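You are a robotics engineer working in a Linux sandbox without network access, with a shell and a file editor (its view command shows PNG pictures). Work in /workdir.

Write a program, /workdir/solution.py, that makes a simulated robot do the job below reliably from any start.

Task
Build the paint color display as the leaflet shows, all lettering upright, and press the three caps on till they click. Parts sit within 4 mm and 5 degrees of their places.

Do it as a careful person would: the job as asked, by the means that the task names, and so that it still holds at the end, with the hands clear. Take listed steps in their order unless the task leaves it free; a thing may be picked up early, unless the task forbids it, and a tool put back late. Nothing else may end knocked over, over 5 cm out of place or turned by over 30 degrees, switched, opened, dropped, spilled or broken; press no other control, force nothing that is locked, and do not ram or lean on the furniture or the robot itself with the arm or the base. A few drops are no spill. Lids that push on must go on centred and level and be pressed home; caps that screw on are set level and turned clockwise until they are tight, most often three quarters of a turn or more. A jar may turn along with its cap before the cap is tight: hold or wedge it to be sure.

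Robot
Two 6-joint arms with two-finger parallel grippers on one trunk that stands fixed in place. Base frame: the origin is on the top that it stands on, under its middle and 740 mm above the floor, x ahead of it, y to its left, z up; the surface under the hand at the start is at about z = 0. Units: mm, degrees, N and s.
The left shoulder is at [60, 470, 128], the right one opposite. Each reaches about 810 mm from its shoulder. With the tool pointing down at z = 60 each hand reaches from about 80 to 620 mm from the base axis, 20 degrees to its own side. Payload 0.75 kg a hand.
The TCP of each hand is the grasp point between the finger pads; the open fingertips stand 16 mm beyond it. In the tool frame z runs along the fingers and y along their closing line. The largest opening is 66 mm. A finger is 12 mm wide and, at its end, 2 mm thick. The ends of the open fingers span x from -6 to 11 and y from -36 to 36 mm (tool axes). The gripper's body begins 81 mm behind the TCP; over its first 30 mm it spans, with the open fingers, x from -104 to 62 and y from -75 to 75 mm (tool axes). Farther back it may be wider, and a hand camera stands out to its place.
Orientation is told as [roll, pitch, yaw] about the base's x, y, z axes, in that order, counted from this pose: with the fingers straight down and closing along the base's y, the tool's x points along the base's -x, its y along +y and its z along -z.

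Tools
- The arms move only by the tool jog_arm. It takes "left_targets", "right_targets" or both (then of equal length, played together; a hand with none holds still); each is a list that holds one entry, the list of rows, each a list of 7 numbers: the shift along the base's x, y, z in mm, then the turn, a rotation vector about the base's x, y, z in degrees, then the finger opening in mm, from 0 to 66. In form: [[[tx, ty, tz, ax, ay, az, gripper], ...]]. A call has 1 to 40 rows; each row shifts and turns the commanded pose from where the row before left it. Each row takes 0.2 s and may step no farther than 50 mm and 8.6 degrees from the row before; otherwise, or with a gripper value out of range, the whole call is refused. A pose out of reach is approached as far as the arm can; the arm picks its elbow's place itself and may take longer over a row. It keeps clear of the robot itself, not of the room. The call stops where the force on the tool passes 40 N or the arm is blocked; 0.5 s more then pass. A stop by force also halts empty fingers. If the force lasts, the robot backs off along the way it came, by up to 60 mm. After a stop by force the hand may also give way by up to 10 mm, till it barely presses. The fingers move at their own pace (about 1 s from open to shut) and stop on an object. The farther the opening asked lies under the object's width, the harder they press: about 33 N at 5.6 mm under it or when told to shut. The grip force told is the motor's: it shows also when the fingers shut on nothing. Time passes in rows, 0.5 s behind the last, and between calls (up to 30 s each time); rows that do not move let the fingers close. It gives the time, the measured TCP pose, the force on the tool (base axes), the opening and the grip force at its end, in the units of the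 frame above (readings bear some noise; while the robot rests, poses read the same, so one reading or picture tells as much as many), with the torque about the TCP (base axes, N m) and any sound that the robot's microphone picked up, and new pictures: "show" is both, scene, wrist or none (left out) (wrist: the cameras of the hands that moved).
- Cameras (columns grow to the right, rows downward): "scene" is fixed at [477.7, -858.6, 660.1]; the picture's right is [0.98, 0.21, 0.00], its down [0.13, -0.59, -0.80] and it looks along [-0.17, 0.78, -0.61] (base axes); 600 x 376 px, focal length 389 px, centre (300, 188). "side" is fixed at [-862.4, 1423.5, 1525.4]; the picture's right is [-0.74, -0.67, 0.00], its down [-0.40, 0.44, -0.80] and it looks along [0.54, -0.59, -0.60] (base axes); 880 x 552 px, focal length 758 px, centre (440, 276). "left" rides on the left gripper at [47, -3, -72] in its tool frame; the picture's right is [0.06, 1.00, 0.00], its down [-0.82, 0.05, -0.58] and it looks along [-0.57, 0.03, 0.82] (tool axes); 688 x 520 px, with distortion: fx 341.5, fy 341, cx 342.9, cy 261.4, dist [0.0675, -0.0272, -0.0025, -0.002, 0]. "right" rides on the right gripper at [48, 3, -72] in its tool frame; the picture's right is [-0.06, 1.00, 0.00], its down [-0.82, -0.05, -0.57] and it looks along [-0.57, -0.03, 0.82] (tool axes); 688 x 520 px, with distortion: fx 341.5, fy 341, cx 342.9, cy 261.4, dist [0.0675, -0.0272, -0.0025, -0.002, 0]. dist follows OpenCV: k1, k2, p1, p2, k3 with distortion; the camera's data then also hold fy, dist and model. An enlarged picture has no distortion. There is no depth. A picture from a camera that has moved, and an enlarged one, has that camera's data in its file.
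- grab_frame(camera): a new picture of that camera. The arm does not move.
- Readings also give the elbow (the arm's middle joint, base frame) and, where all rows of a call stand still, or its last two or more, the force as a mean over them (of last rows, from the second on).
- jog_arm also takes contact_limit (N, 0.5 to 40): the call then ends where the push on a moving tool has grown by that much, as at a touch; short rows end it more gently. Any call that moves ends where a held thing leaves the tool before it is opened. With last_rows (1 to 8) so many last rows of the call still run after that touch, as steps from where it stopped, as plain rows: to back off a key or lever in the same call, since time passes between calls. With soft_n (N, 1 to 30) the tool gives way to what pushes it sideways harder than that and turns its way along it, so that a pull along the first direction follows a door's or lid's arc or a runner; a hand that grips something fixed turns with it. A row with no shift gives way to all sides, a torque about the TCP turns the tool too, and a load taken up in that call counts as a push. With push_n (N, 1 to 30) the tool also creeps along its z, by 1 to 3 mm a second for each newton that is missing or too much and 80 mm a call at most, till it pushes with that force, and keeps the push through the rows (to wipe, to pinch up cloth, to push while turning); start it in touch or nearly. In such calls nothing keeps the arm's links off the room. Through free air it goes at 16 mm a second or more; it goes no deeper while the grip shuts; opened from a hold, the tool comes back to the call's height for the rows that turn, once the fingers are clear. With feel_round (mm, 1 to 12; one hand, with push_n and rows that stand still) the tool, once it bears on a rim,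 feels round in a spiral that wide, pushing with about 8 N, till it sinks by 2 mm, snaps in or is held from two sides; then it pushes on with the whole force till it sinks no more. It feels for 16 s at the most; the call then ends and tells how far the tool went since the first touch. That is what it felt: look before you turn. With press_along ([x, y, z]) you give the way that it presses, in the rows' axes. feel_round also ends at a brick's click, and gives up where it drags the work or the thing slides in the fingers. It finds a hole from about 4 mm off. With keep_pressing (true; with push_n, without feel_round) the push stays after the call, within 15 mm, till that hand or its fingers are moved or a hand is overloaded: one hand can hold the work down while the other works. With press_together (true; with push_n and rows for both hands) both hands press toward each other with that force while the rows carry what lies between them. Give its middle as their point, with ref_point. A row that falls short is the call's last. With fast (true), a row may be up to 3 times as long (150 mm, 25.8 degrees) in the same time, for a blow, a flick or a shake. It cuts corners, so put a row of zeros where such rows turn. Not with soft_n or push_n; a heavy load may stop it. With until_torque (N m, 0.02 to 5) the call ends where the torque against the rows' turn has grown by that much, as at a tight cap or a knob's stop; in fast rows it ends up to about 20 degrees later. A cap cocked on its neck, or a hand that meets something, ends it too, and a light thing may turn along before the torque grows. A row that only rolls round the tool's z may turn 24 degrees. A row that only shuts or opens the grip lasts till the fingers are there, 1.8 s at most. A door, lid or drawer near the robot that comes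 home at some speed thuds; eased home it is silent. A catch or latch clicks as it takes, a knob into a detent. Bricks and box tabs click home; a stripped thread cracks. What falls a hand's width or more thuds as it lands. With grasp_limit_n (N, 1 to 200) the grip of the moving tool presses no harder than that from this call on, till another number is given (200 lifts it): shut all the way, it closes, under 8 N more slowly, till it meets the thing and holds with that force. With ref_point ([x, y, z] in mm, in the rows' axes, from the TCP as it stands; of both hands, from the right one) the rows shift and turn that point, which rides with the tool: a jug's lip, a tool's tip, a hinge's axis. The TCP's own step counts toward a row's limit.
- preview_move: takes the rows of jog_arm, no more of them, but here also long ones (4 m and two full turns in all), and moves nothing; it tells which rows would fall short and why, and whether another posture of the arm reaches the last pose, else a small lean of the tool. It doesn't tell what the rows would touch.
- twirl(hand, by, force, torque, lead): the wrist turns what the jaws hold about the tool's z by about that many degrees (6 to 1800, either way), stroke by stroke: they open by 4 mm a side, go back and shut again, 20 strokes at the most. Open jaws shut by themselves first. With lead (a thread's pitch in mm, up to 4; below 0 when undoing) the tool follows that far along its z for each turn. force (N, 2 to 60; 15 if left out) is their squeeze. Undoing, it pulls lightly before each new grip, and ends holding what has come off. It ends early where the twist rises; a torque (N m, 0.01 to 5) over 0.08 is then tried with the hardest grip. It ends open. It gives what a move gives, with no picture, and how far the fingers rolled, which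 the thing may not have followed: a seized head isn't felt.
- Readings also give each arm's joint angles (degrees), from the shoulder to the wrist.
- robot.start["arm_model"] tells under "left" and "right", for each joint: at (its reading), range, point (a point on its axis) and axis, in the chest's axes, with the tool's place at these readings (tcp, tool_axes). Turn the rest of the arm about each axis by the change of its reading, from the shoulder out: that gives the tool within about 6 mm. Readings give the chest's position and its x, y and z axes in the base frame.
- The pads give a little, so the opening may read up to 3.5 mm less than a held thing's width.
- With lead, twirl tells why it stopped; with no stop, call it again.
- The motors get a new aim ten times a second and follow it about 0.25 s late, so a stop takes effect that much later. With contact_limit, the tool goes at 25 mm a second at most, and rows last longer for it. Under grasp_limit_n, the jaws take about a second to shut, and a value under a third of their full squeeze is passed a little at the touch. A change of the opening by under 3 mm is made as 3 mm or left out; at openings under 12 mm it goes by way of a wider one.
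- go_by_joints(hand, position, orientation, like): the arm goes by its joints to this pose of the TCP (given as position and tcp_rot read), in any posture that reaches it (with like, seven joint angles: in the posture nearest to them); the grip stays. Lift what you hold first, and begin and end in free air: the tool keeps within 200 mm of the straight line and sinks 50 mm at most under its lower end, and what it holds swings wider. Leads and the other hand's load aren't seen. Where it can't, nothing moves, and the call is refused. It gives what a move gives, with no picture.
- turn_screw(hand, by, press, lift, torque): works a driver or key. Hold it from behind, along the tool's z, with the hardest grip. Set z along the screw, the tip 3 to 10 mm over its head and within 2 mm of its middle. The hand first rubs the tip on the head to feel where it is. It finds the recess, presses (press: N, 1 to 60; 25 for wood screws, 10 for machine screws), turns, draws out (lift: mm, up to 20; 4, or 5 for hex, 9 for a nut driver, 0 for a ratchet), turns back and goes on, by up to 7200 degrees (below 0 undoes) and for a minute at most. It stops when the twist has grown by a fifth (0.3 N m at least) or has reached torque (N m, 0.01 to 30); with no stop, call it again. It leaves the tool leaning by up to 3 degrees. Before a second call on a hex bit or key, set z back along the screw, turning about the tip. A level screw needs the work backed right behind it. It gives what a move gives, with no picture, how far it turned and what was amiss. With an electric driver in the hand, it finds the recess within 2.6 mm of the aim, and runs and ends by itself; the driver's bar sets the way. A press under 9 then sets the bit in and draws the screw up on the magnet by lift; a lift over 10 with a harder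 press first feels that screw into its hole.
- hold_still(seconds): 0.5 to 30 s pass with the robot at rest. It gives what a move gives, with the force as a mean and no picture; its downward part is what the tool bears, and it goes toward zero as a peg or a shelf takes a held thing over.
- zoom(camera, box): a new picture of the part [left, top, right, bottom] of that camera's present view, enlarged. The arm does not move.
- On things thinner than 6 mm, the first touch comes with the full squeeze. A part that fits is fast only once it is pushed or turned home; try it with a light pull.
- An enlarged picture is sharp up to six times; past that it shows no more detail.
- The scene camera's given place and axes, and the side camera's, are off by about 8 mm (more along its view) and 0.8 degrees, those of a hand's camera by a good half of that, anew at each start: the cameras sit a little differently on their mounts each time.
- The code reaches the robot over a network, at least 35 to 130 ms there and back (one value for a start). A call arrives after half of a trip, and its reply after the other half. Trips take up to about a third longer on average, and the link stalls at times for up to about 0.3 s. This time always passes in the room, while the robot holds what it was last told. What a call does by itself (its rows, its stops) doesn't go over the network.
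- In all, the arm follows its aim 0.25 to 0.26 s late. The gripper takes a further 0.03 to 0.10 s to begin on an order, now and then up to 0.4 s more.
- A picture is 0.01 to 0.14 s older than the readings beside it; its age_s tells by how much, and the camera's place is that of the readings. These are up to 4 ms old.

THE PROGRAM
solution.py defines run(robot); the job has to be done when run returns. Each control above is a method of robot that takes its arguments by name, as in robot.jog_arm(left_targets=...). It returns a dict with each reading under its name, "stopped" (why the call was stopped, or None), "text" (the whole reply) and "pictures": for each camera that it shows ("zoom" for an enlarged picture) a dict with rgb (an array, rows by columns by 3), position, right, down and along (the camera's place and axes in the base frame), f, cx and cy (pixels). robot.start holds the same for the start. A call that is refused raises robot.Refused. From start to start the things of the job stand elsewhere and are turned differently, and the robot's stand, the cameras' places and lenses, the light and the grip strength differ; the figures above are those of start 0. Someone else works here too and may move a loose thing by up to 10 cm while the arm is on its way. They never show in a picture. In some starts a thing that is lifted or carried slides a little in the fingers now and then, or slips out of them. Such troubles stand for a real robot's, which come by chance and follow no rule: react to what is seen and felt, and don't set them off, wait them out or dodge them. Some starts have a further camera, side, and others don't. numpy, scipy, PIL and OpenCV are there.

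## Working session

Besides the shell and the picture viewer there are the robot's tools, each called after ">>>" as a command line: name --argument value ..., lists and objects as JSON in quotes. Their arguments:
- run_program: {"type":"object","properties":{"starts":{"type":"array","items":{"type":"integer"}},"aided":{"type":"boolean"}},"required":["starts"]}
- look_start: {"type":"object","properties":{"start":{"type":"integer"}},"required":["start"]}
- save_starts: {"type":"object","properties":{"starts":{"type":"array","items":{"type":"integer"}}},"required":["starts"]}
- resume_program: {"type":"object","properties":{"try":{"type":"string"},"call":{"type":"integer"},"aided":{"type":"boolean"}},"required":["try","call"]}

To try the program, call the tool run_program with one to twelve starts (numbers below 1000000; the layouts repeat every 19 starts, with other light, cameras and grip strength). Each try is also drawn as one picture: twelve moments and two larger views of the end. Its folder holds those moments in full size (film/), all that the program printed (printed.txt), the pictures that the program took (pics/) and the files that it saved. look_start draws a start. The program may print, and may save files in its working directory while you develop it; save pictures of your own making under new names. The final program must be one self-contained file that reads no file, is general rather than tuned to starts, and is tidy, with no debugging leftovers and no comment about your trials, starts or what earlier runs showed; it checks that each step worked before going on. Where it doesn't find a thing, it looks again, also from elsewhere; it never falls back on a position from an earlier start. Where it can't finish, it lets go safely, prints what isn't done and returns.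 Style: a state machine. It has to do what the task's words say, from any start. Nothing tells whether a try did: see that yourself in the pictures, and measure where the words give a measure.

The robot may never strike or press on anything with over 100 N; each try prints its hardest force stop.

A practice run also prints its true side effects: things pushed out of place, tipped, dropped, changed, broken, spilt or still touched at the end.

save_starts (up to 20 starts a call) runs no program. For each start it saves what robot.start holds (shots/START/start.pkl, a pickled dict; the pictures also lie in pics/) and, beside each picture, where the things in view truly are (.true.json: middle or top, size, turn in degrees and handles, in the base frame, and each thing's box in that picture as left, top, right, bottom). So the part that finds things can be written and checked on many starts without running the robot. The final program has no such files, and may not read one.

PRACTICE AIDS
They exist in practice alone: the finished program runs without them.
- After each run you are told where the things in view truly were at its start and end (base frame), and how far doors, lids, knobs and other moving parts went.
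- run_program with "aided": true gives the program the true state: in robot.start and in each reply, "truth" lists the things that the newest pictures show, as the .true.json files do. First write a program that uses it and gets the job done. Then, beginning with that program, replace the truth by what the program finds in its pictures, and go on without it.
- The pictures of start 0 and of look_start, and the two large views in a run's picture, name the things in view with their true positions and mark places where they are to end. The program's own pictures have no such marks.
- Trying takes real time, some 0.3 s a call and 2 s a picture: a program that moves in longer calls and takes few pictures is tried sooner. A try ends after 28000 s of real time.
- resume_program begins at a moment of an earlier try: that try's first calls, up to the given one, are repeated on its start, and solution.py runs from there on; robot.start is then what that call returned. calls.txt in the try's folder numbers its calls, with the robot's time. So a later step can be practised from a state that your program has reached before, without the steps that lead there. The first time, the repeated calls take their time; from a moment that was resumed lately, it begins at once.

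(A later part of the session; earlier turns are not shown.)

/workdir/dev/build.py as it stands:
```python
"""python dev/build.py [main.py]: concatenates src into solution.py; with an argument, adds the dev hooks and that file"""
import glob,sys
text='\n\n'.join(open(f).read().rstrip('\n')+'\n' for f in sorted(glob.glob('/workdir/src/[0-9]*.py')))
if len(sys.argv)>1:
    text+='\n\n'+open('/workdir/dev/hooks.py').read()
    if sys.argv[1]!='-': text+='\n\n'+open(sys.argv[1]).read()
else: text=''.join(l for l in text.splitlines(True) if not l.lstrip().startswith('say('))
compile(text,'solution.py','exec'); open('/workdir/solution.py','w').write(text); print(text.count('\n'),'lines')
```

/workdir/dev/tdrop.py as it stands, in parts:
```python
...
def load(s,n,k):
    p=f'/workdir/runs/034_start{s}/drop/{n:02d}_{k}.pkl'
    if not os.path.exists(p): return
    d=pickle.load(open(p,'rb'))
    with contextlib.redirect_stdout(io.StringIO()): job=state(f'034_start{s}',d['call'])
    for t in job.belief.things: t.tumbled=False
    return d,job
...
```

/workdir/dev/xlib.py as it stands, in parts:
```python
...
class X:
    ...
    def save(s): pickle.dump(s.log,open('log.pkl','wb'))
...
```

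View /tmp/z.png

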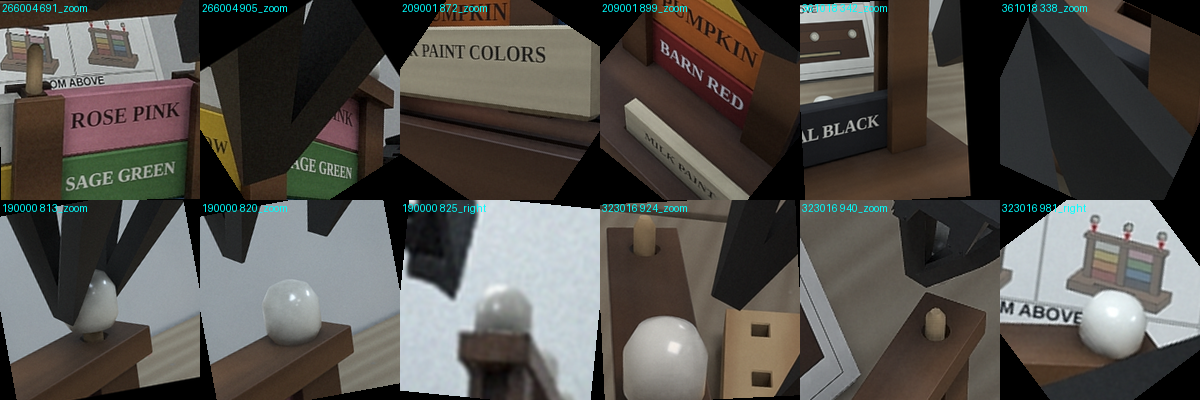

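```bash
cd /workdir; cat > /tmp/t.py <<'E'
import glob,json,numpy as np
from PIL import Image,ImageDraw
r='/workdir/runs/048_start323016'
fs=sorted(glob.glob(r+'/pics/*_zoom.png'),key=lambda f:int(f.split('/')[-1].split('_')[0]))
fs=[f for f in fs if 325<=int(f.split('/')[-1].split('_')[0])<=470]
print(len(fs)); fs=fs[::max(1,-(-len(fs)//24))]
W=Image.new('RGB',(8*180,3*180),'white')
for k,f in enumerate(fs):
    j=json.load(open(f[:-3]+'json')); im=Image.open(f).convert('RGB').rotate(np.degrees(np.arctan2(j['right'][2],-j['down'][2])),Image.BICUBIC,expand=True); im.thumbnail((180,180))
    ImageDraw.Draw(im).text((2,2),f.split('/')[-1][:-9],fill='cyan'); W.paste(im,(180*(k%8),180*(k//8)))
W.save('/tmp/z.png')
E
python /tmp/t.py; md5sum solution.py runs/048_start323016/solution.py
```

```text
37
5ffcd10b937c266179c059954d181f78  solution.py
5ffcd10b937c266179c059954d181f78  runs/048_start323016/solution.py
```

View /tmp/z.png

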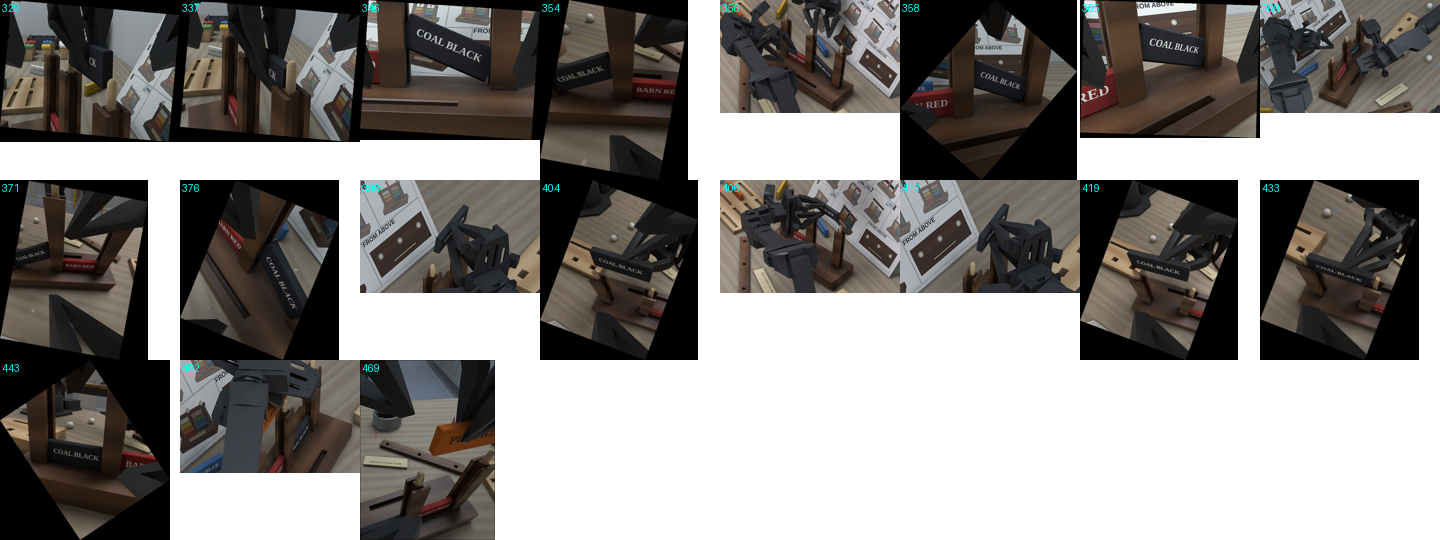

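>>> run_program --starts '[380005,399006,418007,437009,456010,475011,494012,513013,532014]' --aided false

```text
start 380005: the program ran to its end; ended at 1793 s after 882 calls; force stops 0; side effects: none; picture: runs/049_start380005/film.png
truly, at the start (base frame, mm): display plinth middle [398.0, -163.0, 17.0], turned -88.0 degrees; title sign middle [174.0, -246.0, 12.0], turned 102.0 degrees; top rail middle [175.0, -189.0, 6.0], turned 139.0 degrees; grooved post middle [485.0, -357.0, 93.0], turned -96.0 degrees; grooved post middle [478.0, -422.0, 93.0], turned -96.0 degrees; grooved post middle [471.0, -488.0, 93.0], turned -96.0 degrees; red sample slat middle [326.0, 337.0, 16.0], turned -106.0 degrees; orange sample slat middle [486.0, 145.0, 16.0], turned -131.0 degrees; yellow sample slat middle [205.0, -64.0, 16.0], turned -16.0 degrees; white sample slat middle [292.0, 224.0, 22.0], turned -90.0 degrees; black sample slat middle [456.0, 21.0, 16.0], turned 164.0 degrees; blue sample slat middle [141.0, 45.0, 16.0], turned 140.0 degrees; green sample slat middle [235.0, 52.0, 16.0], turned -103.0 degrees; pink sample slat middle [141.0, 130.0, 16.0], turned 134.0 degrees; china post cap middle [443.0, -564.0, 12.0], turned -169.0 degrees; china post cap middle [249.0, -325.0, 12.0], turned 94.0 degrees
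truly, at the end (base frame, mm): display plinth middle [398.0, -163.0, 17.0], turned -88.0 degrees; title sign middle [367.0, -164.0, 38.0], turned -88.0 degrees; top rail middle [412.0, -162.0, 170.0], turned 92.0 degrees; grooved post middle [410.0, -62.0, 99.0], turned -88.0 degrees; grooved post middle [413.0, -162.0, 99.0], turned -88.0 degrees; grooved post middle [415.0, -262.0, 99.0], turned -88.0 degrees; red sample slat middle [412.0, -111.0, 50.0], turned 92.0 degrees; orange sample slat middle [411.0, -111.0, 82.0], turned -88.0 degrees; yellow sample slat middle [411.0, -112.0, 114.0], turned -88.0 degrees; white sample slat middle [412.0, -111.0, 146.0], turned -88.0 degrees; black sample slat middle [414.0, -212.0, 50.0], turned 91.0 degrees; blue sample slat middle [414.0, -212.0, 82.0], turned -88.0 degrees; green sample slat middle [414.0, -212.0, 114.0], turned 92.0 degrees; pink sample slat middle [414.0, -211.0, 146.0], turned 92.0 degrees; china post cap middle [413.0, -162.0, 188.0], turned 111.0 degrees; china post cap middle [415.0, -262.0, 188.0], turned 50.0 degrees
the white did not enter
the display is built

start 399006: the program ran to its end; ended at 1768 s after 887 calls; force stops 0; side effects: none; picture: runs/049_start399006/film.png
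truly, at the start (base frame, mm): display plinth middle [390.0, -74.0, 17.0], turned -91.0 degrees; title sign middle [225.0, -69.0, 28.0], turned 15.0 degrees; top rail middle [198.0, -36.0, 6.0], turned -66.0 degrees; grooved post middle [456.0, -276.0, 93.0], turned -91.0 degrees; grooved post middle [454.0, -342.0, 93.0], turned -91.0 degrees; grooved post middle [453.0, -408.0, 93.0], turned -91.0 degrees; red sample slat middle [480.0, 199.0, 16.0], turned 70.0 degrees; orange sample slat middle [365.0, 428.0, 16.0], turned 100.0 degrees; yellow sample slat middle [492.0, 314.0, 16.0], turned -75.0 degrees; white sample slat middle [214.0, 131.0, 16.0], turned -14.0 degrees; black sample slat middle [488.0, 431.0, 16.0], turned -141.0 degrees; blue sample slat middle [109.0, 173.0, 16.0], turned -47.0 degrees; green sample slat middle [387.0, 112.0, 16.0], turned -24.0 degrees; pink sample slat middle [204.0, 350.0, 16.0], turned 80.0 degrees; china post cap middle [636.0, -331.0, 12.0], turned 18.0 degrees; china post cap middle [112.0, -189.0, 12.0], turned 97.0 degrees
truly, at the end (base frame, mm): display plinth middle [390.0, -74.0, 17.0], turned -91.0 degrees; title sign middle [358.0, -72.0, 38.0], turned -91.0 degrees; top rail middle [404.0, -74.0, 170.0], turned 89.0 degrees; grooved post middle [404.0, -74.0, 99.0], turned -91.0 degrees; grooved post middle [402.0, -174.0, 99.0], turned -91.0 degrees; grooved post middle [406.0, 26.0, 99.0], turned -91.0 degrees; red sample slat middle [405.0, -24.0, 50.0], turned 89.0 degrees; orange sample slat middle [405.0, -24.0, 82.0], turned -91.0 degrees; yellow sample slat middle [405.0, -23.0, 114.0], turned -91.0 degrees; white sample slat middle [405.0, -23.0, 146.0], turned -91.0 degrees; black sample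 slat middle [403.0, -123.0, 50.0], turned 89.0 degrees; blue sample slat middle [403.0, -124.0, 82.0], turned -91.0 degrees; green sample slat middle [403.0, -123.0, 114.0], turned 89.0 degrees; pink sample slat middle [403.0, -123.0, 146.0], turned -91.0 degrees; china post cap middle [402.0, -174.0, 188.0], turned -9.0 degrees; china post cap middle [406.0, 26.0, 188.0], turned 131.0 degrees
the post has slid in the fingers
the display is built

start 418007: the program ran to its end; ended at 1606 s after 812 calls; force stops 0; side effects: none; picture: runs/049_start418007/film.png
truly, at the start (base frame, mm): display plinth middle [298.0, -50.0, 17.0], turned -91.0 degrees; title sign middle [126.0, -273.0, 16.0], turned -49.0 degrees; top rail middle [206.0, -53.0, 6.0], turned -86.0 degrees; grooved post middle [429.0, -345.0, 93.0], turned -97.0 degrees; grooved post middle [421.0, -410.0, 93.0], turned -97.0 degrees; grooved post middle [413.0, -476.0, 93.0], turned -97.0 degrees; red sample slat middle [117.0, -133.0, 16.0], turned -10.0 degrees; orange sample slat middle [490.0, 186.0, 16.0], turned 173.0 degrees; yellow sample slat middle [420.0, 123.0, 16.0], turned -92.0 degrees; white sample slat middle [453.0, 348.0, 16.0], turned 123.0 degrees; black sample slat middle [400.0, -52.0, 16.0], turned -92.0 degrees; blue sample slat middle [219.0, 392.0, 16.0], turned 134.0 degrees; green sample slat middle [416.0, 235.0, 16.0], turned 89.0 degrees; pink sample slat middle [39.0, 302.0, 16.0], turned -22.0 degrees; china post cap middle [90.0, -78.0, 12.0], turned 140.0 degrees; china post cap middle [387.0, -166.0, 12.0], turned 149.0 degrees
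truly, at the end (base frame, mm): display plinth middle [298.0, -49.0, 17.0], turned -91.0 degrees; title sign middle [266.0, -49.0, 38.0], turned -91.0 degrees; top rail middle [312.0, -49.0, 170.0], turned -91.0 degrees; grooved post middle [312.0, -49.0, 99.0], turned -91.0 degrees; grooved post middle [313.0, 51.0, 99.0], turned -91.0 degrees; grooved post middle [311.0, -149.0, 99.0], turned -91.0 degrees; red sample slat middle [312.0, 1.0, 50.0], turned -90.0 degrees; orange sample slat middle [313.0, 0.0, 82.0], turned 89.0 degrees; yellow sample slat middle [312.0, 1.0, 114.0], turned -91.0 degrees; white sample slat middle [312.0, 1.0, 146.0], turned 89.0 degrees; black sample slat middle [312.0, -99.0, 50.0], turned -91.0 degrees; blue sample slat middle [311.0, -99.0, 82.0], turned -91.0 degrees; green sample slat middle [311.0, -99.0, 114.0], turned 90.0 degrees; pink sample slat middle [311.0, -98.0, 146.0], turned 89.0 degrees; china post cap middle [313.0, 51.0, 188.0], turned -73.0 degrees; china post cap middle [312.0, -49.0, 188.0], turned 64.0 degrees
the rail has slid in the fingers
the rail has slid in the fingers
the right arm stopped: right hand out of reach, approached as far as the arm can
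the display is built

start 437009: the program ran to its end; ended at 1455 s after 763 calls; force stops 0; side effects: none; picture: runs/049_start437009/film.png
truly, at the start (base frame, mm): display plinth middle [257.0, -11.0, 17.0], turned -92.0 degrees; title sign middle [68.0, -245.0, 16.0], turned 103.0 degrees; top rail middle [137.0, -115.0, 6.0], turned 91.0 degrees; grooved post middle [332.0, -216.0, 93.0], turned -70.0 degrees; grooved post middle [355.0, -278.0, 93.0], turned -70.0 degrees; grooved post middle [377.0, -340.0, 93.0], turned -70.0 degrees; red sample slat middle [560.0, 208.0, 16.0], turned -144.0 degrees; orange sample slat middle [263.0, 315.0, 22.0], turned -87.0 degrees; yellow sample slat middle [372.0, 9.0, 16.0], turned -68.0 degrees; white sample slat middle [106.0, 63.0, 16.0], turned -132.0 degrees; black sample slat middle [65.0, 173.0, 16.0], turned 86.0 degrees; blue sample slat middle [291.0, 416.0, 16.0], turned 153.0 degrees; green sample slat middle [386.0, 186.0, 16.0], turned -135.0 degrees; pink sample slat middle [396.0, 342.0, 16.0], turned -52.0 degrees; china post cap middle [471.0, -440.0, 12.0], turned 27.0 degrees; china post cap middle [93.0, -339.0, 12.0], turned 154.0 degrees
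truly, at the end (base frame, mm): display plinth middle [257.0, -11.0, 17.0], turned -92.0 degrees; title sign middle [225.0, -10.0, 38.0], turned 88.0 degrees; top rail middle [271.0, -11.0, 170.0], turned 88.0 degrees; grooved post middle [274.0, 89.0, 99.0], turned 88.0 degrees; grooved post middle [271.0, -11.0, 99.0], turned 88.0 degrees; grooved post middle [268.0, -111.0, 99.0], turned -92.0 degrees; red sample slat middle [273.0, 40.0, 50.0], turned 88.0 degrees; orange sample slat middle [273.0, 39.0, 82.0], turned 88.0 degrees; yellow sample slat middle [273.0, 40.0, 114.0], turned -92.0 degrees; white sample slat middle [273.0, 40.0, 146.0], turned -92.0 degrees; black sample slat middle [269.0, -61.0, 50.0], turned 88.0 degrees; blue sample slat middle [269.0, -60.0, 82.0], turned -92.0 degrees; green sample slat middle [270.0, -60.0, 114.0], turned -92.0 degrees; pink sample slat middle [270.0, -60.0, 146.0], turned 88.0 degrees; china post cap middle [274.0, 89.0, 188.0], turned 2.0 degrees; china post cap middle [268.0, -111.0, 188.0], turned -23.0 degrees
the display is built

start 456010: the program ran to its end; ended at 1848 s after 895 calls; force stops 0; side effects: none; picture: runs/049_start456010/film.png
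truly, at the start (base frame, mm): display plinth middle [380.0, -118.0, 17.0], turned -95.0 degrees; title sign middle [209.0, -170.0, 16.0], turned -168.0 degrees; top rail middle [101.0, -118.0, 6.0], turned -86.0 degrees; grooved post middle [358.0, -313.0, 93.0], turned -98.0 degrees; grooved post middle [349.0, -379.0, 93.0], turned -98.0 degrees; grooved post middle [339.0, -444.0, 93.0], turned -98.0 degrees; red sample slat middle [244.0, -4.0, 16.0], turned 79.0 degrees; orange sample slat middle [560.0, 207.0, 16.0], turned -156.0 degrees; yellow sample slat middle [531.0, 142.0, 16.0], turned -25.0 degrees; white sample slat middle [131.0, 277.0, 16.0], turned -119.0 degrees; black sample slat middle [368.0, 274.0, 22.0], turned -90.0 degrees; blue sample slat middle [374.0, 89.0, 16.0], turned 1.0 degrees; green sample slat middle [428.0, 147.0, 16.0], turned 136.0 degrees; pink sample slat middle [103.0, 132.0, 16.0], turned 76.0 degrees; china post cap middle [214.0, -300.0, 12.0], turned 16.0 degrees; china post cap middle [421.0, -412.0, 12.0], turned 56.0 degrees
truly, at the end (base frame, mm): display plinth middle [380.0, -117.0, 17.0], turned -95.0 degrees; title sign middle [348.0, -114.0, 38.0], turned -94.0 degrees; top rail middle [394.0, -119.0, 170.0], turned 85.0 degrees; grooved post middle [394.0, -119.0, 99.0], turned -95.0 degrees; grooved post middle [403.0, -19.0, 99.0], turned -95.0 degrees; grooved post middle [386.0, -218.0, 99.0], turned -95.0 degrees; red sample slat middle [398.0, -69.0, 50.0], turned -95.0 degrees; orange sample slat middle [398.0, -69.0, 82.0], turned -95.0 degrees; yellow sample slat middle [399.0, -69.0, 114.0], turned -95.0 degrees; white sample slat middle [399.0, -69.0, 146.0], turned 85.0 degrees; black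 sample slat middle [389.0, -169.0, 50.0], turned -95.0 degrees; blue sample slat middle [390.0, -168.0, 82.0], turned -95.0 degrees; green sample slat middle [390.0, -168.0, 114.0], turned -95.0 degrees; pink sample slat middle [389.0, -168.0, 146.0], turned -95.0 degrees; china post cap middle [386.0, -218.0, 188.0], turned 167.0 degrees; china post cap middle [394.0, -119.0, 188.0], turned -53.0 degrees
the white is not where it was
the display is built

start 475011: the program ran to its end; ended at 1583 s after 788 calls; force stops 0; side effects: none; picture: runs/049_start475011/film.png
truly, at the start (base frame, mm): display plinth middle [340.0, 33.0, 17.0], turned -83.0 degrees; title sign middle [508.0, -272.0, 16.0], turned 96.0 degrees; top rail middle [223.0, 45.0, 6.0], turned 87.0 degrees; grooved post middle [426.0, -185.0, 93.0], turned -94.0 degrees; grooved post middle [422.0, -251.0, 93.0], turned -94.0 degrees; grooved post middle [418.0, -317.0, 93.0], turned -94.0 degrees; red sample slat middle [143.0, 139.0, 16.0], turned -98.0 degrees; orange sample slat middle [376.0, 424.0, 22.0], turned -90.0 degrees; yellow sample slat middle [365.0, 559.0, 16.0], turned -120.0 degrees; white sample slat middle [64.0, 169.0, 16.0], turned -8.0 degrees; black sample slat middle [503.0, 503.0, 16.0], turned -73.0 degrees; blue sample slat middle [445.0, 165.0, 16.0], turned 80.0 degrees; green sample slat middle [192.0, 355.0, 16.0], turned 72.0 degrees; pink sample slat middle [569.0, 312.0, 16.0], turned 125.0 degrees; china post cap middle [173.0, -97.0, 12.0], turned -3.0 degrees; china post cap middle [240.0, -226.0, 12.0], turned 176.0 degrees
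truly, at the end (base frame, mm): display plinth middle [340.0, 33.0, 17.0], turned -83.0 degrees; title sign middle [309.0, 30.0, 38.0], turned 97.0 degrees; top rail middle [354.0, 35.0, 170.0], turned -83.0 degrees; grooved post middle [354.0, 35.0, 99.0], turned -82.0 degrees; grooved post middle [366.0, -64.0, 99.0], turned -83.0 degrees; grooved post middle [342.0, 134.0, 99.0], turned -83.0 degrees; red sample slat middle [348.0, 85.0, 50.0], turned 97.0 degrees; orange sample slat middle [348.0, 84.0, 82.0], turned 97.0 degrees; yellow sample slat middle [348.0, 84.0, 114.0], turned 97.0 degrees; white sample slat middle [348.0, 84.0, 146.0], turned 97.0 degrees; black sample slat middle [360.0, -15.0, 50.0], turned 97.0 degrees; blue sample slat middle [360.0, -15.0, 82.0], turned 97.0 degrees; green sample slat middle [360.0, -15.0, 114.0], turned -83.0 degrees; pink sample slat middle [360.0, -15.0, 146.0], turned 97.0 degrees; china post cap middle [342.0, 134.0, 188.0], turned -162.0 degrees; china post cap middle [354.0, 35.0, 188.0], turned -46.0 degrees
the orange has slid in the fingers
the display is built

start 494012: the program ran to its end; ended at 1439 s after 688 calls; force stops 0; side effects: none; picture: runs/049_start494012/film.png
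truly, at the start (base frame, mm): display plinth middle [413.0, -84.0, 17.0], turned 88.0 degrees; title sign middle [277.0, -97.0, 28.0], turned 162.0 degrees; top rail middle [268.0, -132.0, 6.0], turned 90.0 degrees; grooved post middle [320.0, -309.0, 93.0], turned -90.0 degrees; grooved post middle [320.0, -375.0, 93.0], turned -90.0 degrees; grooved post middle [320.0, -441.0, 93.0], turned -90.0 degrees; red sample slat middle [240.0, 190.0, 16.0], turned 72.0 degrees; orange sample slat middle [135.0, 304.0, 16.0], turned 175.0 degrees; yellow sample slat middle [452.0, 91.0, 5.0], turned 13.0 degrees; white sample slat middle [292.0, 274.0, 22.0], turned -90.0 degrees; black sample slat middle [139.0, 159.0, 16.0], turned 96.0 degrees; blue sample slat middle [489.0, 363.0, 16.0], turned -30.0 degrees; green sample slat middle [253.0, 55.0, 16.0], turned 137.0 degrees; pink sample slat middle [552.0, 231.0, 16.0], turned 76.0 degrees; china post cap middle [129.0, -13.0, 12.0], turned -100.0 degrees; china post cap middle [518.0, -428.0, 12.0], turned -20.0 degrees
truly, at the end (base frame, mm): display plinth middle [413.0, -84.0, 17.0], turned 88.0 degrees; title sign middle [277.0, -97.0, 28.0], turned 162.0 degrees; top rail middle [268.0, -132.0, 6.0], turned 90.0 degrees; grooved post middle [395.0, -183.0, 99.0], turned 88.0 degrees; grooved post middle [398.0, -85.0, 99.0], turned 88.0 degrees; grooved post middle [402.0, 17.0, 99.0], turned -92.0 degrees; red sample slat middle [396.0, -133.0, 50.0], turned 88.0 degrees; orange sample slat middle [397.0, -134.0, 82.0], turned -92.0 degrees; yellow sample slat middle [397.0, -134.0, 114.0], turned 88.0 degrees; white sample slat middle [292.0, 274.0, 22.0], turned -90.0 degrees; black sample slat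 middle [400.0, -33.0, 50.0], turned 88.0 degrees; blue sample slat middle [401.0, -34.0, 82.0], turned -92.0 degrees; green sample slat middle [401.0, -30.0, 138.0], turned 88.0 degrees; pink sample slat middle [552.0, 231.0, 16.0], turned 76.0 degrees; china post cap middle [129.0, -13.0, 12.0], turned -100.0 degrees; china post cap middle [518.0, -428.0, 12.0], turned -20.0 degrees
the green is not in its place
the green is not where it was
the green is not where it was
the green is not where it was
the green is not where it was
the green is not where it was
not done: green, white, pink, rail, cap, cap, cap, sign

start 513013: the program ran to its end; ended at 1748 s after 895 calls; force stops 0; side effects: none; picture: runs/049_start513013/film.png
truly, at the start (base frame, mm): display plinth middle [251.0, -14.0, 17.0], turned -92.0 degrees; title sign middle [60.0, -195.0, 16.0], turned -153.0 degrees; top rail middle [83.0, -16.0, 6.0], turned -89.0 degrees; grooved post middle [390.0, -230.0, 93.0], turned -102.0 degrees; grooved post middle [376.0, -294.0, 93.0], turned -102.0 degrees; grooved post middle [362.0, -359.0, 93.0], turned -102.0 degrees; red sample slat middle [497.0, 355.0, 16.0], turned -29.0 degrees; orange sample slat middle [119.0, 219.0, 16.0], turned 89.0 degrees; yellow sample slat middle [53.0, 230.0, 16.0], turned 67.0 degrees; white sample slat middle [153.0, 65.0, 16.0], turned -98.0 degrees; black sample slat middle [481.0, 244.0, 16.0], turned -3.0 degrees; blue sample slat middle [350.0, -20.0, 16.0], turned 102.0 degrees; green sample slat middle [283.0, 449.0, 16.0], turned -37.0 degrees; pink sample slat middle [142.0, -63.0, 16.0], turned 106.0 degrees; china post cap middle [421.0, -483.0, 12.0], turned -128.0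 degrees; china post cap middle [159.0, -153.0, 12.0], turned -64.0 degrees
truly, at the end (base frame, mm): display plinth middle [251.0, -15.0, 17.0], turned -92.0 degrees; title sign middle [220.0, -13.0, 38.0], turned -93.0 degrees; top rail middle [266.0, -15.0, 170.0], turned 88.0 degrees; grooved post middle [265.0, -15.0, 99.0], turned 87.0 degrees; grooved post middle [261.0, -115.0, 99.0], turned 88.0 degrees; grooved post middle [270.0, 85.0, 99.0], turned -92.0 degrees; red sample slat middle [268.0, 35.0, 50.0], turned 88.0 degrees; orange sample slat middle [268.0, 34.0, 82.0], turned -92.0 degrees; yellow sample slat middle [268.0, 34.0, 114.0], turned -92.0 degrees; white sample slat middle [268.0, 34.0, 146.0], turned -92.0 degrees; black sample slat middle [263.0, -65.0, 50.0], turned -92.0 degrees; blue sample slat middle [264.0, -65.0, 82.0], turned 88.0 degrees; green sample slat middle [264.0, -65.0, 114.0], turned 88.0 degrees; pink sample slat middle [264.0, -65.0, 146.0], turned 88.0 degrees; china post cap middle [270.0, 85.0, 188.0], turned 140.0 degrees; china post cap middle [265.0, -15.0, 188.0], turned -64.0 degrees
the right arm stopped: stopped in row 1 (right hand): the held thing left the tool; the commanded pose is now the measured one
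the rail has slipped out
the rail did not enter
the rail did not enter
the fingers missed the rail
the display is built

start 532014: the program ran to its end; ended at 420 s after 223 calls; force stops 0; side effects: none; picture: runs/049_start532014/film.png
truly, at the start (base frame, mm): display plinth middle [355.0, 70.0, 17.0], turned -90.0 degrees; title sign middle [268.0, -219.0, 16.0], turned -173.0 degrees; top rail middle [145.0, 51.0, 6.0], turned -68.0 degrees; grooved post middle [466.0, -177.0, 93.0], turned -79.0 degrees; grooved post middle [478.0, -242.0, 93.0], turned -79.0 degrees; grooved post middle [490.0, -307.0, 93.0], turned -79.0 degrees; red sample slat middle [334.0, 316.0, 22.0], turned -90.0 degrees; orange sample slat middle [540.0, 509.0, 16.0], turned 165.0 degrees; yellow sample slat middle [474.0, 370.0, 16.0], turned 75.0 degrees; white sample slat middle [225.0, 430.0, 16.0], turned -92.0 degrees; black sample slat middle [470.0, 118.0, 16.0], turned 40.0 degrees; blue sample slat middle [476.0, 244.0, 16.0], turned -99.0 degrees; green sample slat middle [546.0, 365.0, 16.0], turned 108.0 degrees; pink sample slat middle [183.0, 301.0, 16.0], turned 86.0 degrees; china post cap middle [447.0, -44.0, 12.0], turned 118.0 degrees; china post cap middle [220.0, -363.0, 12.0], turned 40.0 degrees
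truly, at the end (base frame, mm): display plinth middle [355.0, 70.0, 17.0], turned -90.0 degrees; title sign middle [268.0, -219.0, 16.0], turned -173.0 degrees; top rail middle [145.0, 51.0, 6.0], turned -68.0 degrees; grooved post middle [162.0, -161.0, 88.0], turned -113.0 degrees; grooved post middle [478.0, -242.0, 93.0], turned -79.0 degrees; grooved post middle [490.0, -307.0, 93.0], turned -79.0 degrees; red sample slat middle [334.0, 316.0, 22.0], turned -90.0 degrees; orange sample slat middle [540.0, 509.0, 16.0], turned 165.0 degrees; yellow sample slat middle [474.0, 370.0, 16.0], turned 75.0 degrees; white sample slat middle [225.0, 430.0, 16.0], turned -92.0 degrees; black sample slat middle [470.0, 118.0, 16.0], turned 40.0 degrees; blue sample slat middle [476.0, 244.0, 16.0], turned -99.0 degrees; green sample slat middle [546.0, 365.0, 16.0], turned 108.0 degrees; pink sample slat middle [183.0, 301.0, 16.0], turned 86.0 degrees; china post cap middle [447.0, -44.0, 12.0], turned 118.0 degrees; china post cap middle [220.0, -363.0, 12.0], turned 40.0 degrees
the post is not where it was
the post is not where it was
the post is not where it was
the post is not where it was
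the post is not where it was
not done: post, post, post, red, black, orange, blue, yellow, green, white, pink, rail, cap, cap, cap, sign
```

```bash
cd /workdir; md5sum solution.py /tmp/solution_v2.py; ls; ls runs | tail -25; cat runs/049_start494012/printed.txt; echo ------; cat runs/049_start532014/printed.txt; wc -l src/*
```

```text
5ffcd10b937c266179c059954d181f78  solution.py
5ffcd10b937c266179c059954d181f78  /tmp/solution_v2.py
dev
pics
runs
shots
solution.py
src
start0
047_start154
047_start155
047_start156
047_start160
047_start167
047_start168
048_start190000
048_start209001
048_start228002
048_start247003
048_start266004
048_start285008
048_start304015
048_start323016
048_start342017
048_start361018
049_start380005
049_start399006
049_start418007
049_start437009
049_start456010
049_start475011
049_start494012
049_start513013
049_start532014
the green is not in its place
the green is not where it was
the green is not where it was
the green is not where it was
the green is not where it was
the green is not where it was
not done: green, white, pink, rail, cap, cap, cap, sign
------
the post is not where it was
the post is not where it was
the post is not where it was
the post is not where it was
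the post is not where it was
not done: post, post, post, red, black, orange, blue, yellow, green, white, pink, rail, cap, cap, cap, sign
    27 src/00_head.py
   135 src/10_geometry.py
   103 src/20_kinematics.py
   185 src/30_shapes.py
   175 src/40_belief.py
   160 src/50_vision.py
   187 src/55_finding.py
   278 src/57_eyes.py
   195 src/60_motion.py
   102 src/70_space.py
   296 src/75_planning.py
   157 src/80_skills.py
   182 src/85_handling.py
   202 src/87_fitting.py
   240 src/90_job.py
  2624 total
```

```bash
cd /workdir; cat src/90_job*; cat dev/b.sh
```

```text
# ---------------------------------------------------------------------------- the state machine

class Job:
    """Each state is a method that does one step and returns the next state."""

    PATIENCE = 20    # how many tries and setbacks one part may cost

    def __init__(self, robot):
        self.robot, self.worker = robot, Worker(robot)
        self.belief, self.plinth, self.seats = self.worker.belief, self.worker.plinth, self.worker.seats
        self.plan, self.fitting = None, None
        self.strays, self.failed, self.effort = [], [], collections.Counter()
        self.state = self.survey

    def run(self):
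        while self.state:
            try:
                self.state = self.state()
            except Exception as trouble:    # a Setback, a refused call or a failed computation
                say('' if isinstance(trouble, Setback) else __import__('traceback').format_exc())
                print(trouble)
                self.state = {self.let_go: self.finish, self.finish: self.report}.get(self.state, self.recover)

    @property
    def seat(self):
        """The first seat that is still empty."""
        return next((seat for seat in self.seats if seat.thing is None), None)

    def _loose(self):
        seated = [seat.thing for seat in self.seats]
        return [thing for thing in self.worker.parts if thing.known and thing not in seated]

    def _held(self):
        return self.worker.held("left") or self.worker.held("right")

    def _planner(self, thing, **options):
        return Planner(self.belief, self.plinth, thing, failed=self.failed, **options)

    def _later(self, thing):
        """A planner for the time when the display has grown to where a part is due."""
        due = max(k for k, seat in enumerate(self.seats) if seat.name == thing.name)
        T = self.belief.where(self.plinth)
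        return self._planner(thing, more=[SHAPES[seat.kind].boxes.at(T @ seat.place) for seat in self.seats[:due]])

    def _aside(self, thing):
        return self._later(thing).aside(self._planner(thing).picks())

    @staticmethod
    def _ease(planner):
        return min([hold.cost for hold in planner.picks()], default=50.0)

    def _hindrance(self, thing):
        """A loose part that rests on the given one, or else keeps the fingers from it."""
        boxes = thing.shape.boxes.at(self.belief.where(thing))
        near = {other: other.shape.boxes.at(self.belief.where(other)) for other in self._loose()
                if other is not thing and other.kind != "post"}
        for other, its in near.items():
            if its.centre[0, 2] > boxes.centre[0, 2] + 3 and its.gap(boxes.at(shift(Z * 12))) < -2:
                return other
        if self.plan.cost > 12:
            ease = self._ease(self._planner(thing))
            freeing = (other for other, its in near.items() if its.gap(boxes, 60) < 60
                       and self._ease(self._planner(thing, without=[other])) < ease - 3)
            hemming = (other for other, its in near.items() if self.plan.cost == np.inf and its.gap(boxes) < 25)
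            return next(itertools.chain(freeing, hemming), None)
        return None

    # -- the states

    def survey(self):
        self.worker.survey()
        for _ in range(2):
            if self.worker.eyes.missing():
                self.worker.survey(again=True)
        self.belief.surveyed = True
        return self.look_ahead if self.plinth.known else self.let_go

    def look_ahead(self):
        """Notes the parts that the growing display would hem in."""
        plinth = self.plinth.shape.boxes.at(self.belief.where(self.plinth))
        for thing in self._loose():
            if thing.kind != "post" and thing.shape.boxes.at(self.belief.where(thing)).gap(plinth, 100) < 100:
                if self._ease(self._later(thing)) > max(self._ease(self._planner(thing)) + 1.5, 3.0):
                    self.strays.append(thing)
        return self.choose

    def choose(self):
        """Decides what to do next, from what the hands hold and which seat is next."""
        self.worker.note_losses()
        seat, held, self.fitting = self.seat, self._held(), None
        if seat is None:
            return self.finish
        if self.effort["tries"] > self.PATIENCE:
            return self.let_go
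        due = [thing for thing in self._loose() if thing.name == seat.name]
        if held:
            meant = self.plan
            self.plan = self._planner(held).plan(seat) if held in due and held not in self.strays else None
            self.plan = self.plan if self.plan and self.plan.cost < np.inf else self._aside(held)
            if meant.way == "seat" and self.plan.way != "seat":
                self.failed.append(meant.first)
        elif not due or self.effort["searches"] < 1 and self.worker.eyes.missing():
            return self.search
        elif self.strays:
            self.plan = self._aside(self.strays[0])
            if self.plan.cost == np.inf or not self.plan.thing.known:
                self.strays.pop(0)
                return self.choose
        else:
            self.plan = min((self._planner(thing).plan(seat) for thing in due), key=lambda plan: plan.cost)
        hindrance = None if held else self._hindrance(self.plan.thing)
        if hindrance and self.effort[hindrance] < 2:
            self.effort[hindrance] += 1
            self.strays.insert(0, hindrance)
            return self.choose
        if self.plan.cost < np.inf:
            ways = {"seat": self.hover, "air": self.hand_over, "table": self.set_down}
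            return ways[self.plan.way] if held else self.pick
        if not held and self._aside(self.plan.thing).cost < np.inf:
            self.effort["tries"] += 2
            self.strays.insert(0, self.plan.thing)
            return self.choose
        if self.plan.thing.parent is None:
            return self.shove
        raise Setback(f"no way to move the {self.plan.thing.name}")

    def search(self):
        self.effort.update(searches=1, tries=2)
        for thing in self.worker.eyes.missing():
            if thing.tumbled:
                self.worker.search_round(thing)
        if self.worker.eyes.missing():
            self.worker.survey(again=True)
        return self.choose

    def shove(self):
        self.effort["tries"] += 1
        self.worker.shove(self.plan.thing)
        return self.choose

    def pick(self):
        self.effort["tries"] += 1
        self.worker.take(self.plan.thing, self.plan.first)
        return self.choose

    def hand_over(self):
        self.effort["tries"] += 1
        giver = self.plan.first
        self.worker.make_room(giver.hand, [self.plan.place @ giver.grip.tool])
        self.worker.go(giver.hand, self.plan.place @ giver.grip.tool)
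        self.worker.take(self.plan.thing, self.plan.second)
        return self.choose

    def set_down(self):
        thing = self.plan.thing
        self.worker.set_down(thing, self.plan.place)
        if thing in self.strays:
            self.strays = [stray for stray in self.strays if stray is not thing]
            self.effort["tries"] -= 1
        if thing.kind == "cap" and (self.failed or thing.local[2, 2] < 0.9):
            self.belief.lose(thing)    # it may have rolled or tipped
            return self.search
        return self.choose

    def hover(self):
        self.fitting = Fitting(self.worker, self.plan.thing, self.seat)
        self.fitting.hover()
        return self.enter

    def enter(self):
        self.fitting.enter()
        return self.lower

    def lower(self):
        self.fitting.lower()
        return self.check

    def check(self):
        """The part has to be seen in its seat, and a cap has to have clicked."""
        seat, fitting = self.seat, self.fitting
        if not fitting.behold():
            self.worker.find_display()
            if not fitting.behold():
                if fitting.clicked:
                    print("the display has come apart")
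                    return self.let_go
                self.belief.lose(fitting.thing)
                raise Setback(f"the {seat.name} is not in its place")
        say('CHECK', fitting.offset() / [1, 1, 1, DEG, DEG, DEG])
        if not fitting.home:
            self.effort.update(tries=1, presses=1)
            print(f"the {seat.name} is not home yet")
            return self.press if seat.kind != "post" and self.effort["presses"] % 3 else self.choose
        seat.thing, self.failed, self.effort = fitting.thing, [], collections.Counter()
        return self.choose

    def press(self):
        self.fitting.press()
        return self.check

    def recover(self):
        """After a setback: notes what was lost, gets the hands free, and shuns the hold that failed."""
        self.effort["tries"] += 1
        if self.effort["tries"] > self.PATIENCE + 2:
            return self.let_go
        if self.plan and self.plan.first:
            self.failed.append(self.plan.second if self.plan.way == "air" and self._held() else self.plan.first)
        self.worker.note_losses()
        self.worker.back_off()
        fitting = self.fitting
        if fitting:
            self.worker.find_display()
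            off = (self.belief.where(fitting.thing) - fitting.seat.pose(self.belief, self.plinth))[:2, 3]
            if not (fitting.thing.known or fitting.left) and np.linalg.norm(off) < 10:
                fitting.leave()    # it may have fallen into its guides
                return self.check
            self.effort["fittings"] += 1
            if self.effort["fittings"] % 3 == 0 and self._held() and fitting.seat.kind != "post":
                self.strays.insert(0, fitting.thing)    # to be looked at and gripped anew
        return self.choose if self.belief.surveyed else self.survey

    def let_go(self):
        """Puts down what is still held."""
        held = self._held()
        plan = held and self._aside(held)
        if plan and plan.cost < np.inf:
            self.worker.set_down(held, plan.place)
        return self.finish

    def finish(self):
        self.worker.park()
        return self.report

    def report(self):
        missing = [seat.name for seat in self.seats if seat.thing is None]
        print("not done: " + ", ".join(missing) if missing else "the display is built")


def run(robot):
    Job(robot).run()
#!/bin/bash
# dev/b.sh [stop] [run call]: dev build
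cd /workdir
R=None; [ -n "$2" ] && R="'/workdir/runs/$2/state/$(printf %04d $3).pkl'"
(echo "STOP=${1:-99}; RESUME=$R; DROPP=${DROPP:-0}"; cat dev/main.py $EXP) > /tmp/main.py; python dev/build.py /tmp/main.py
```

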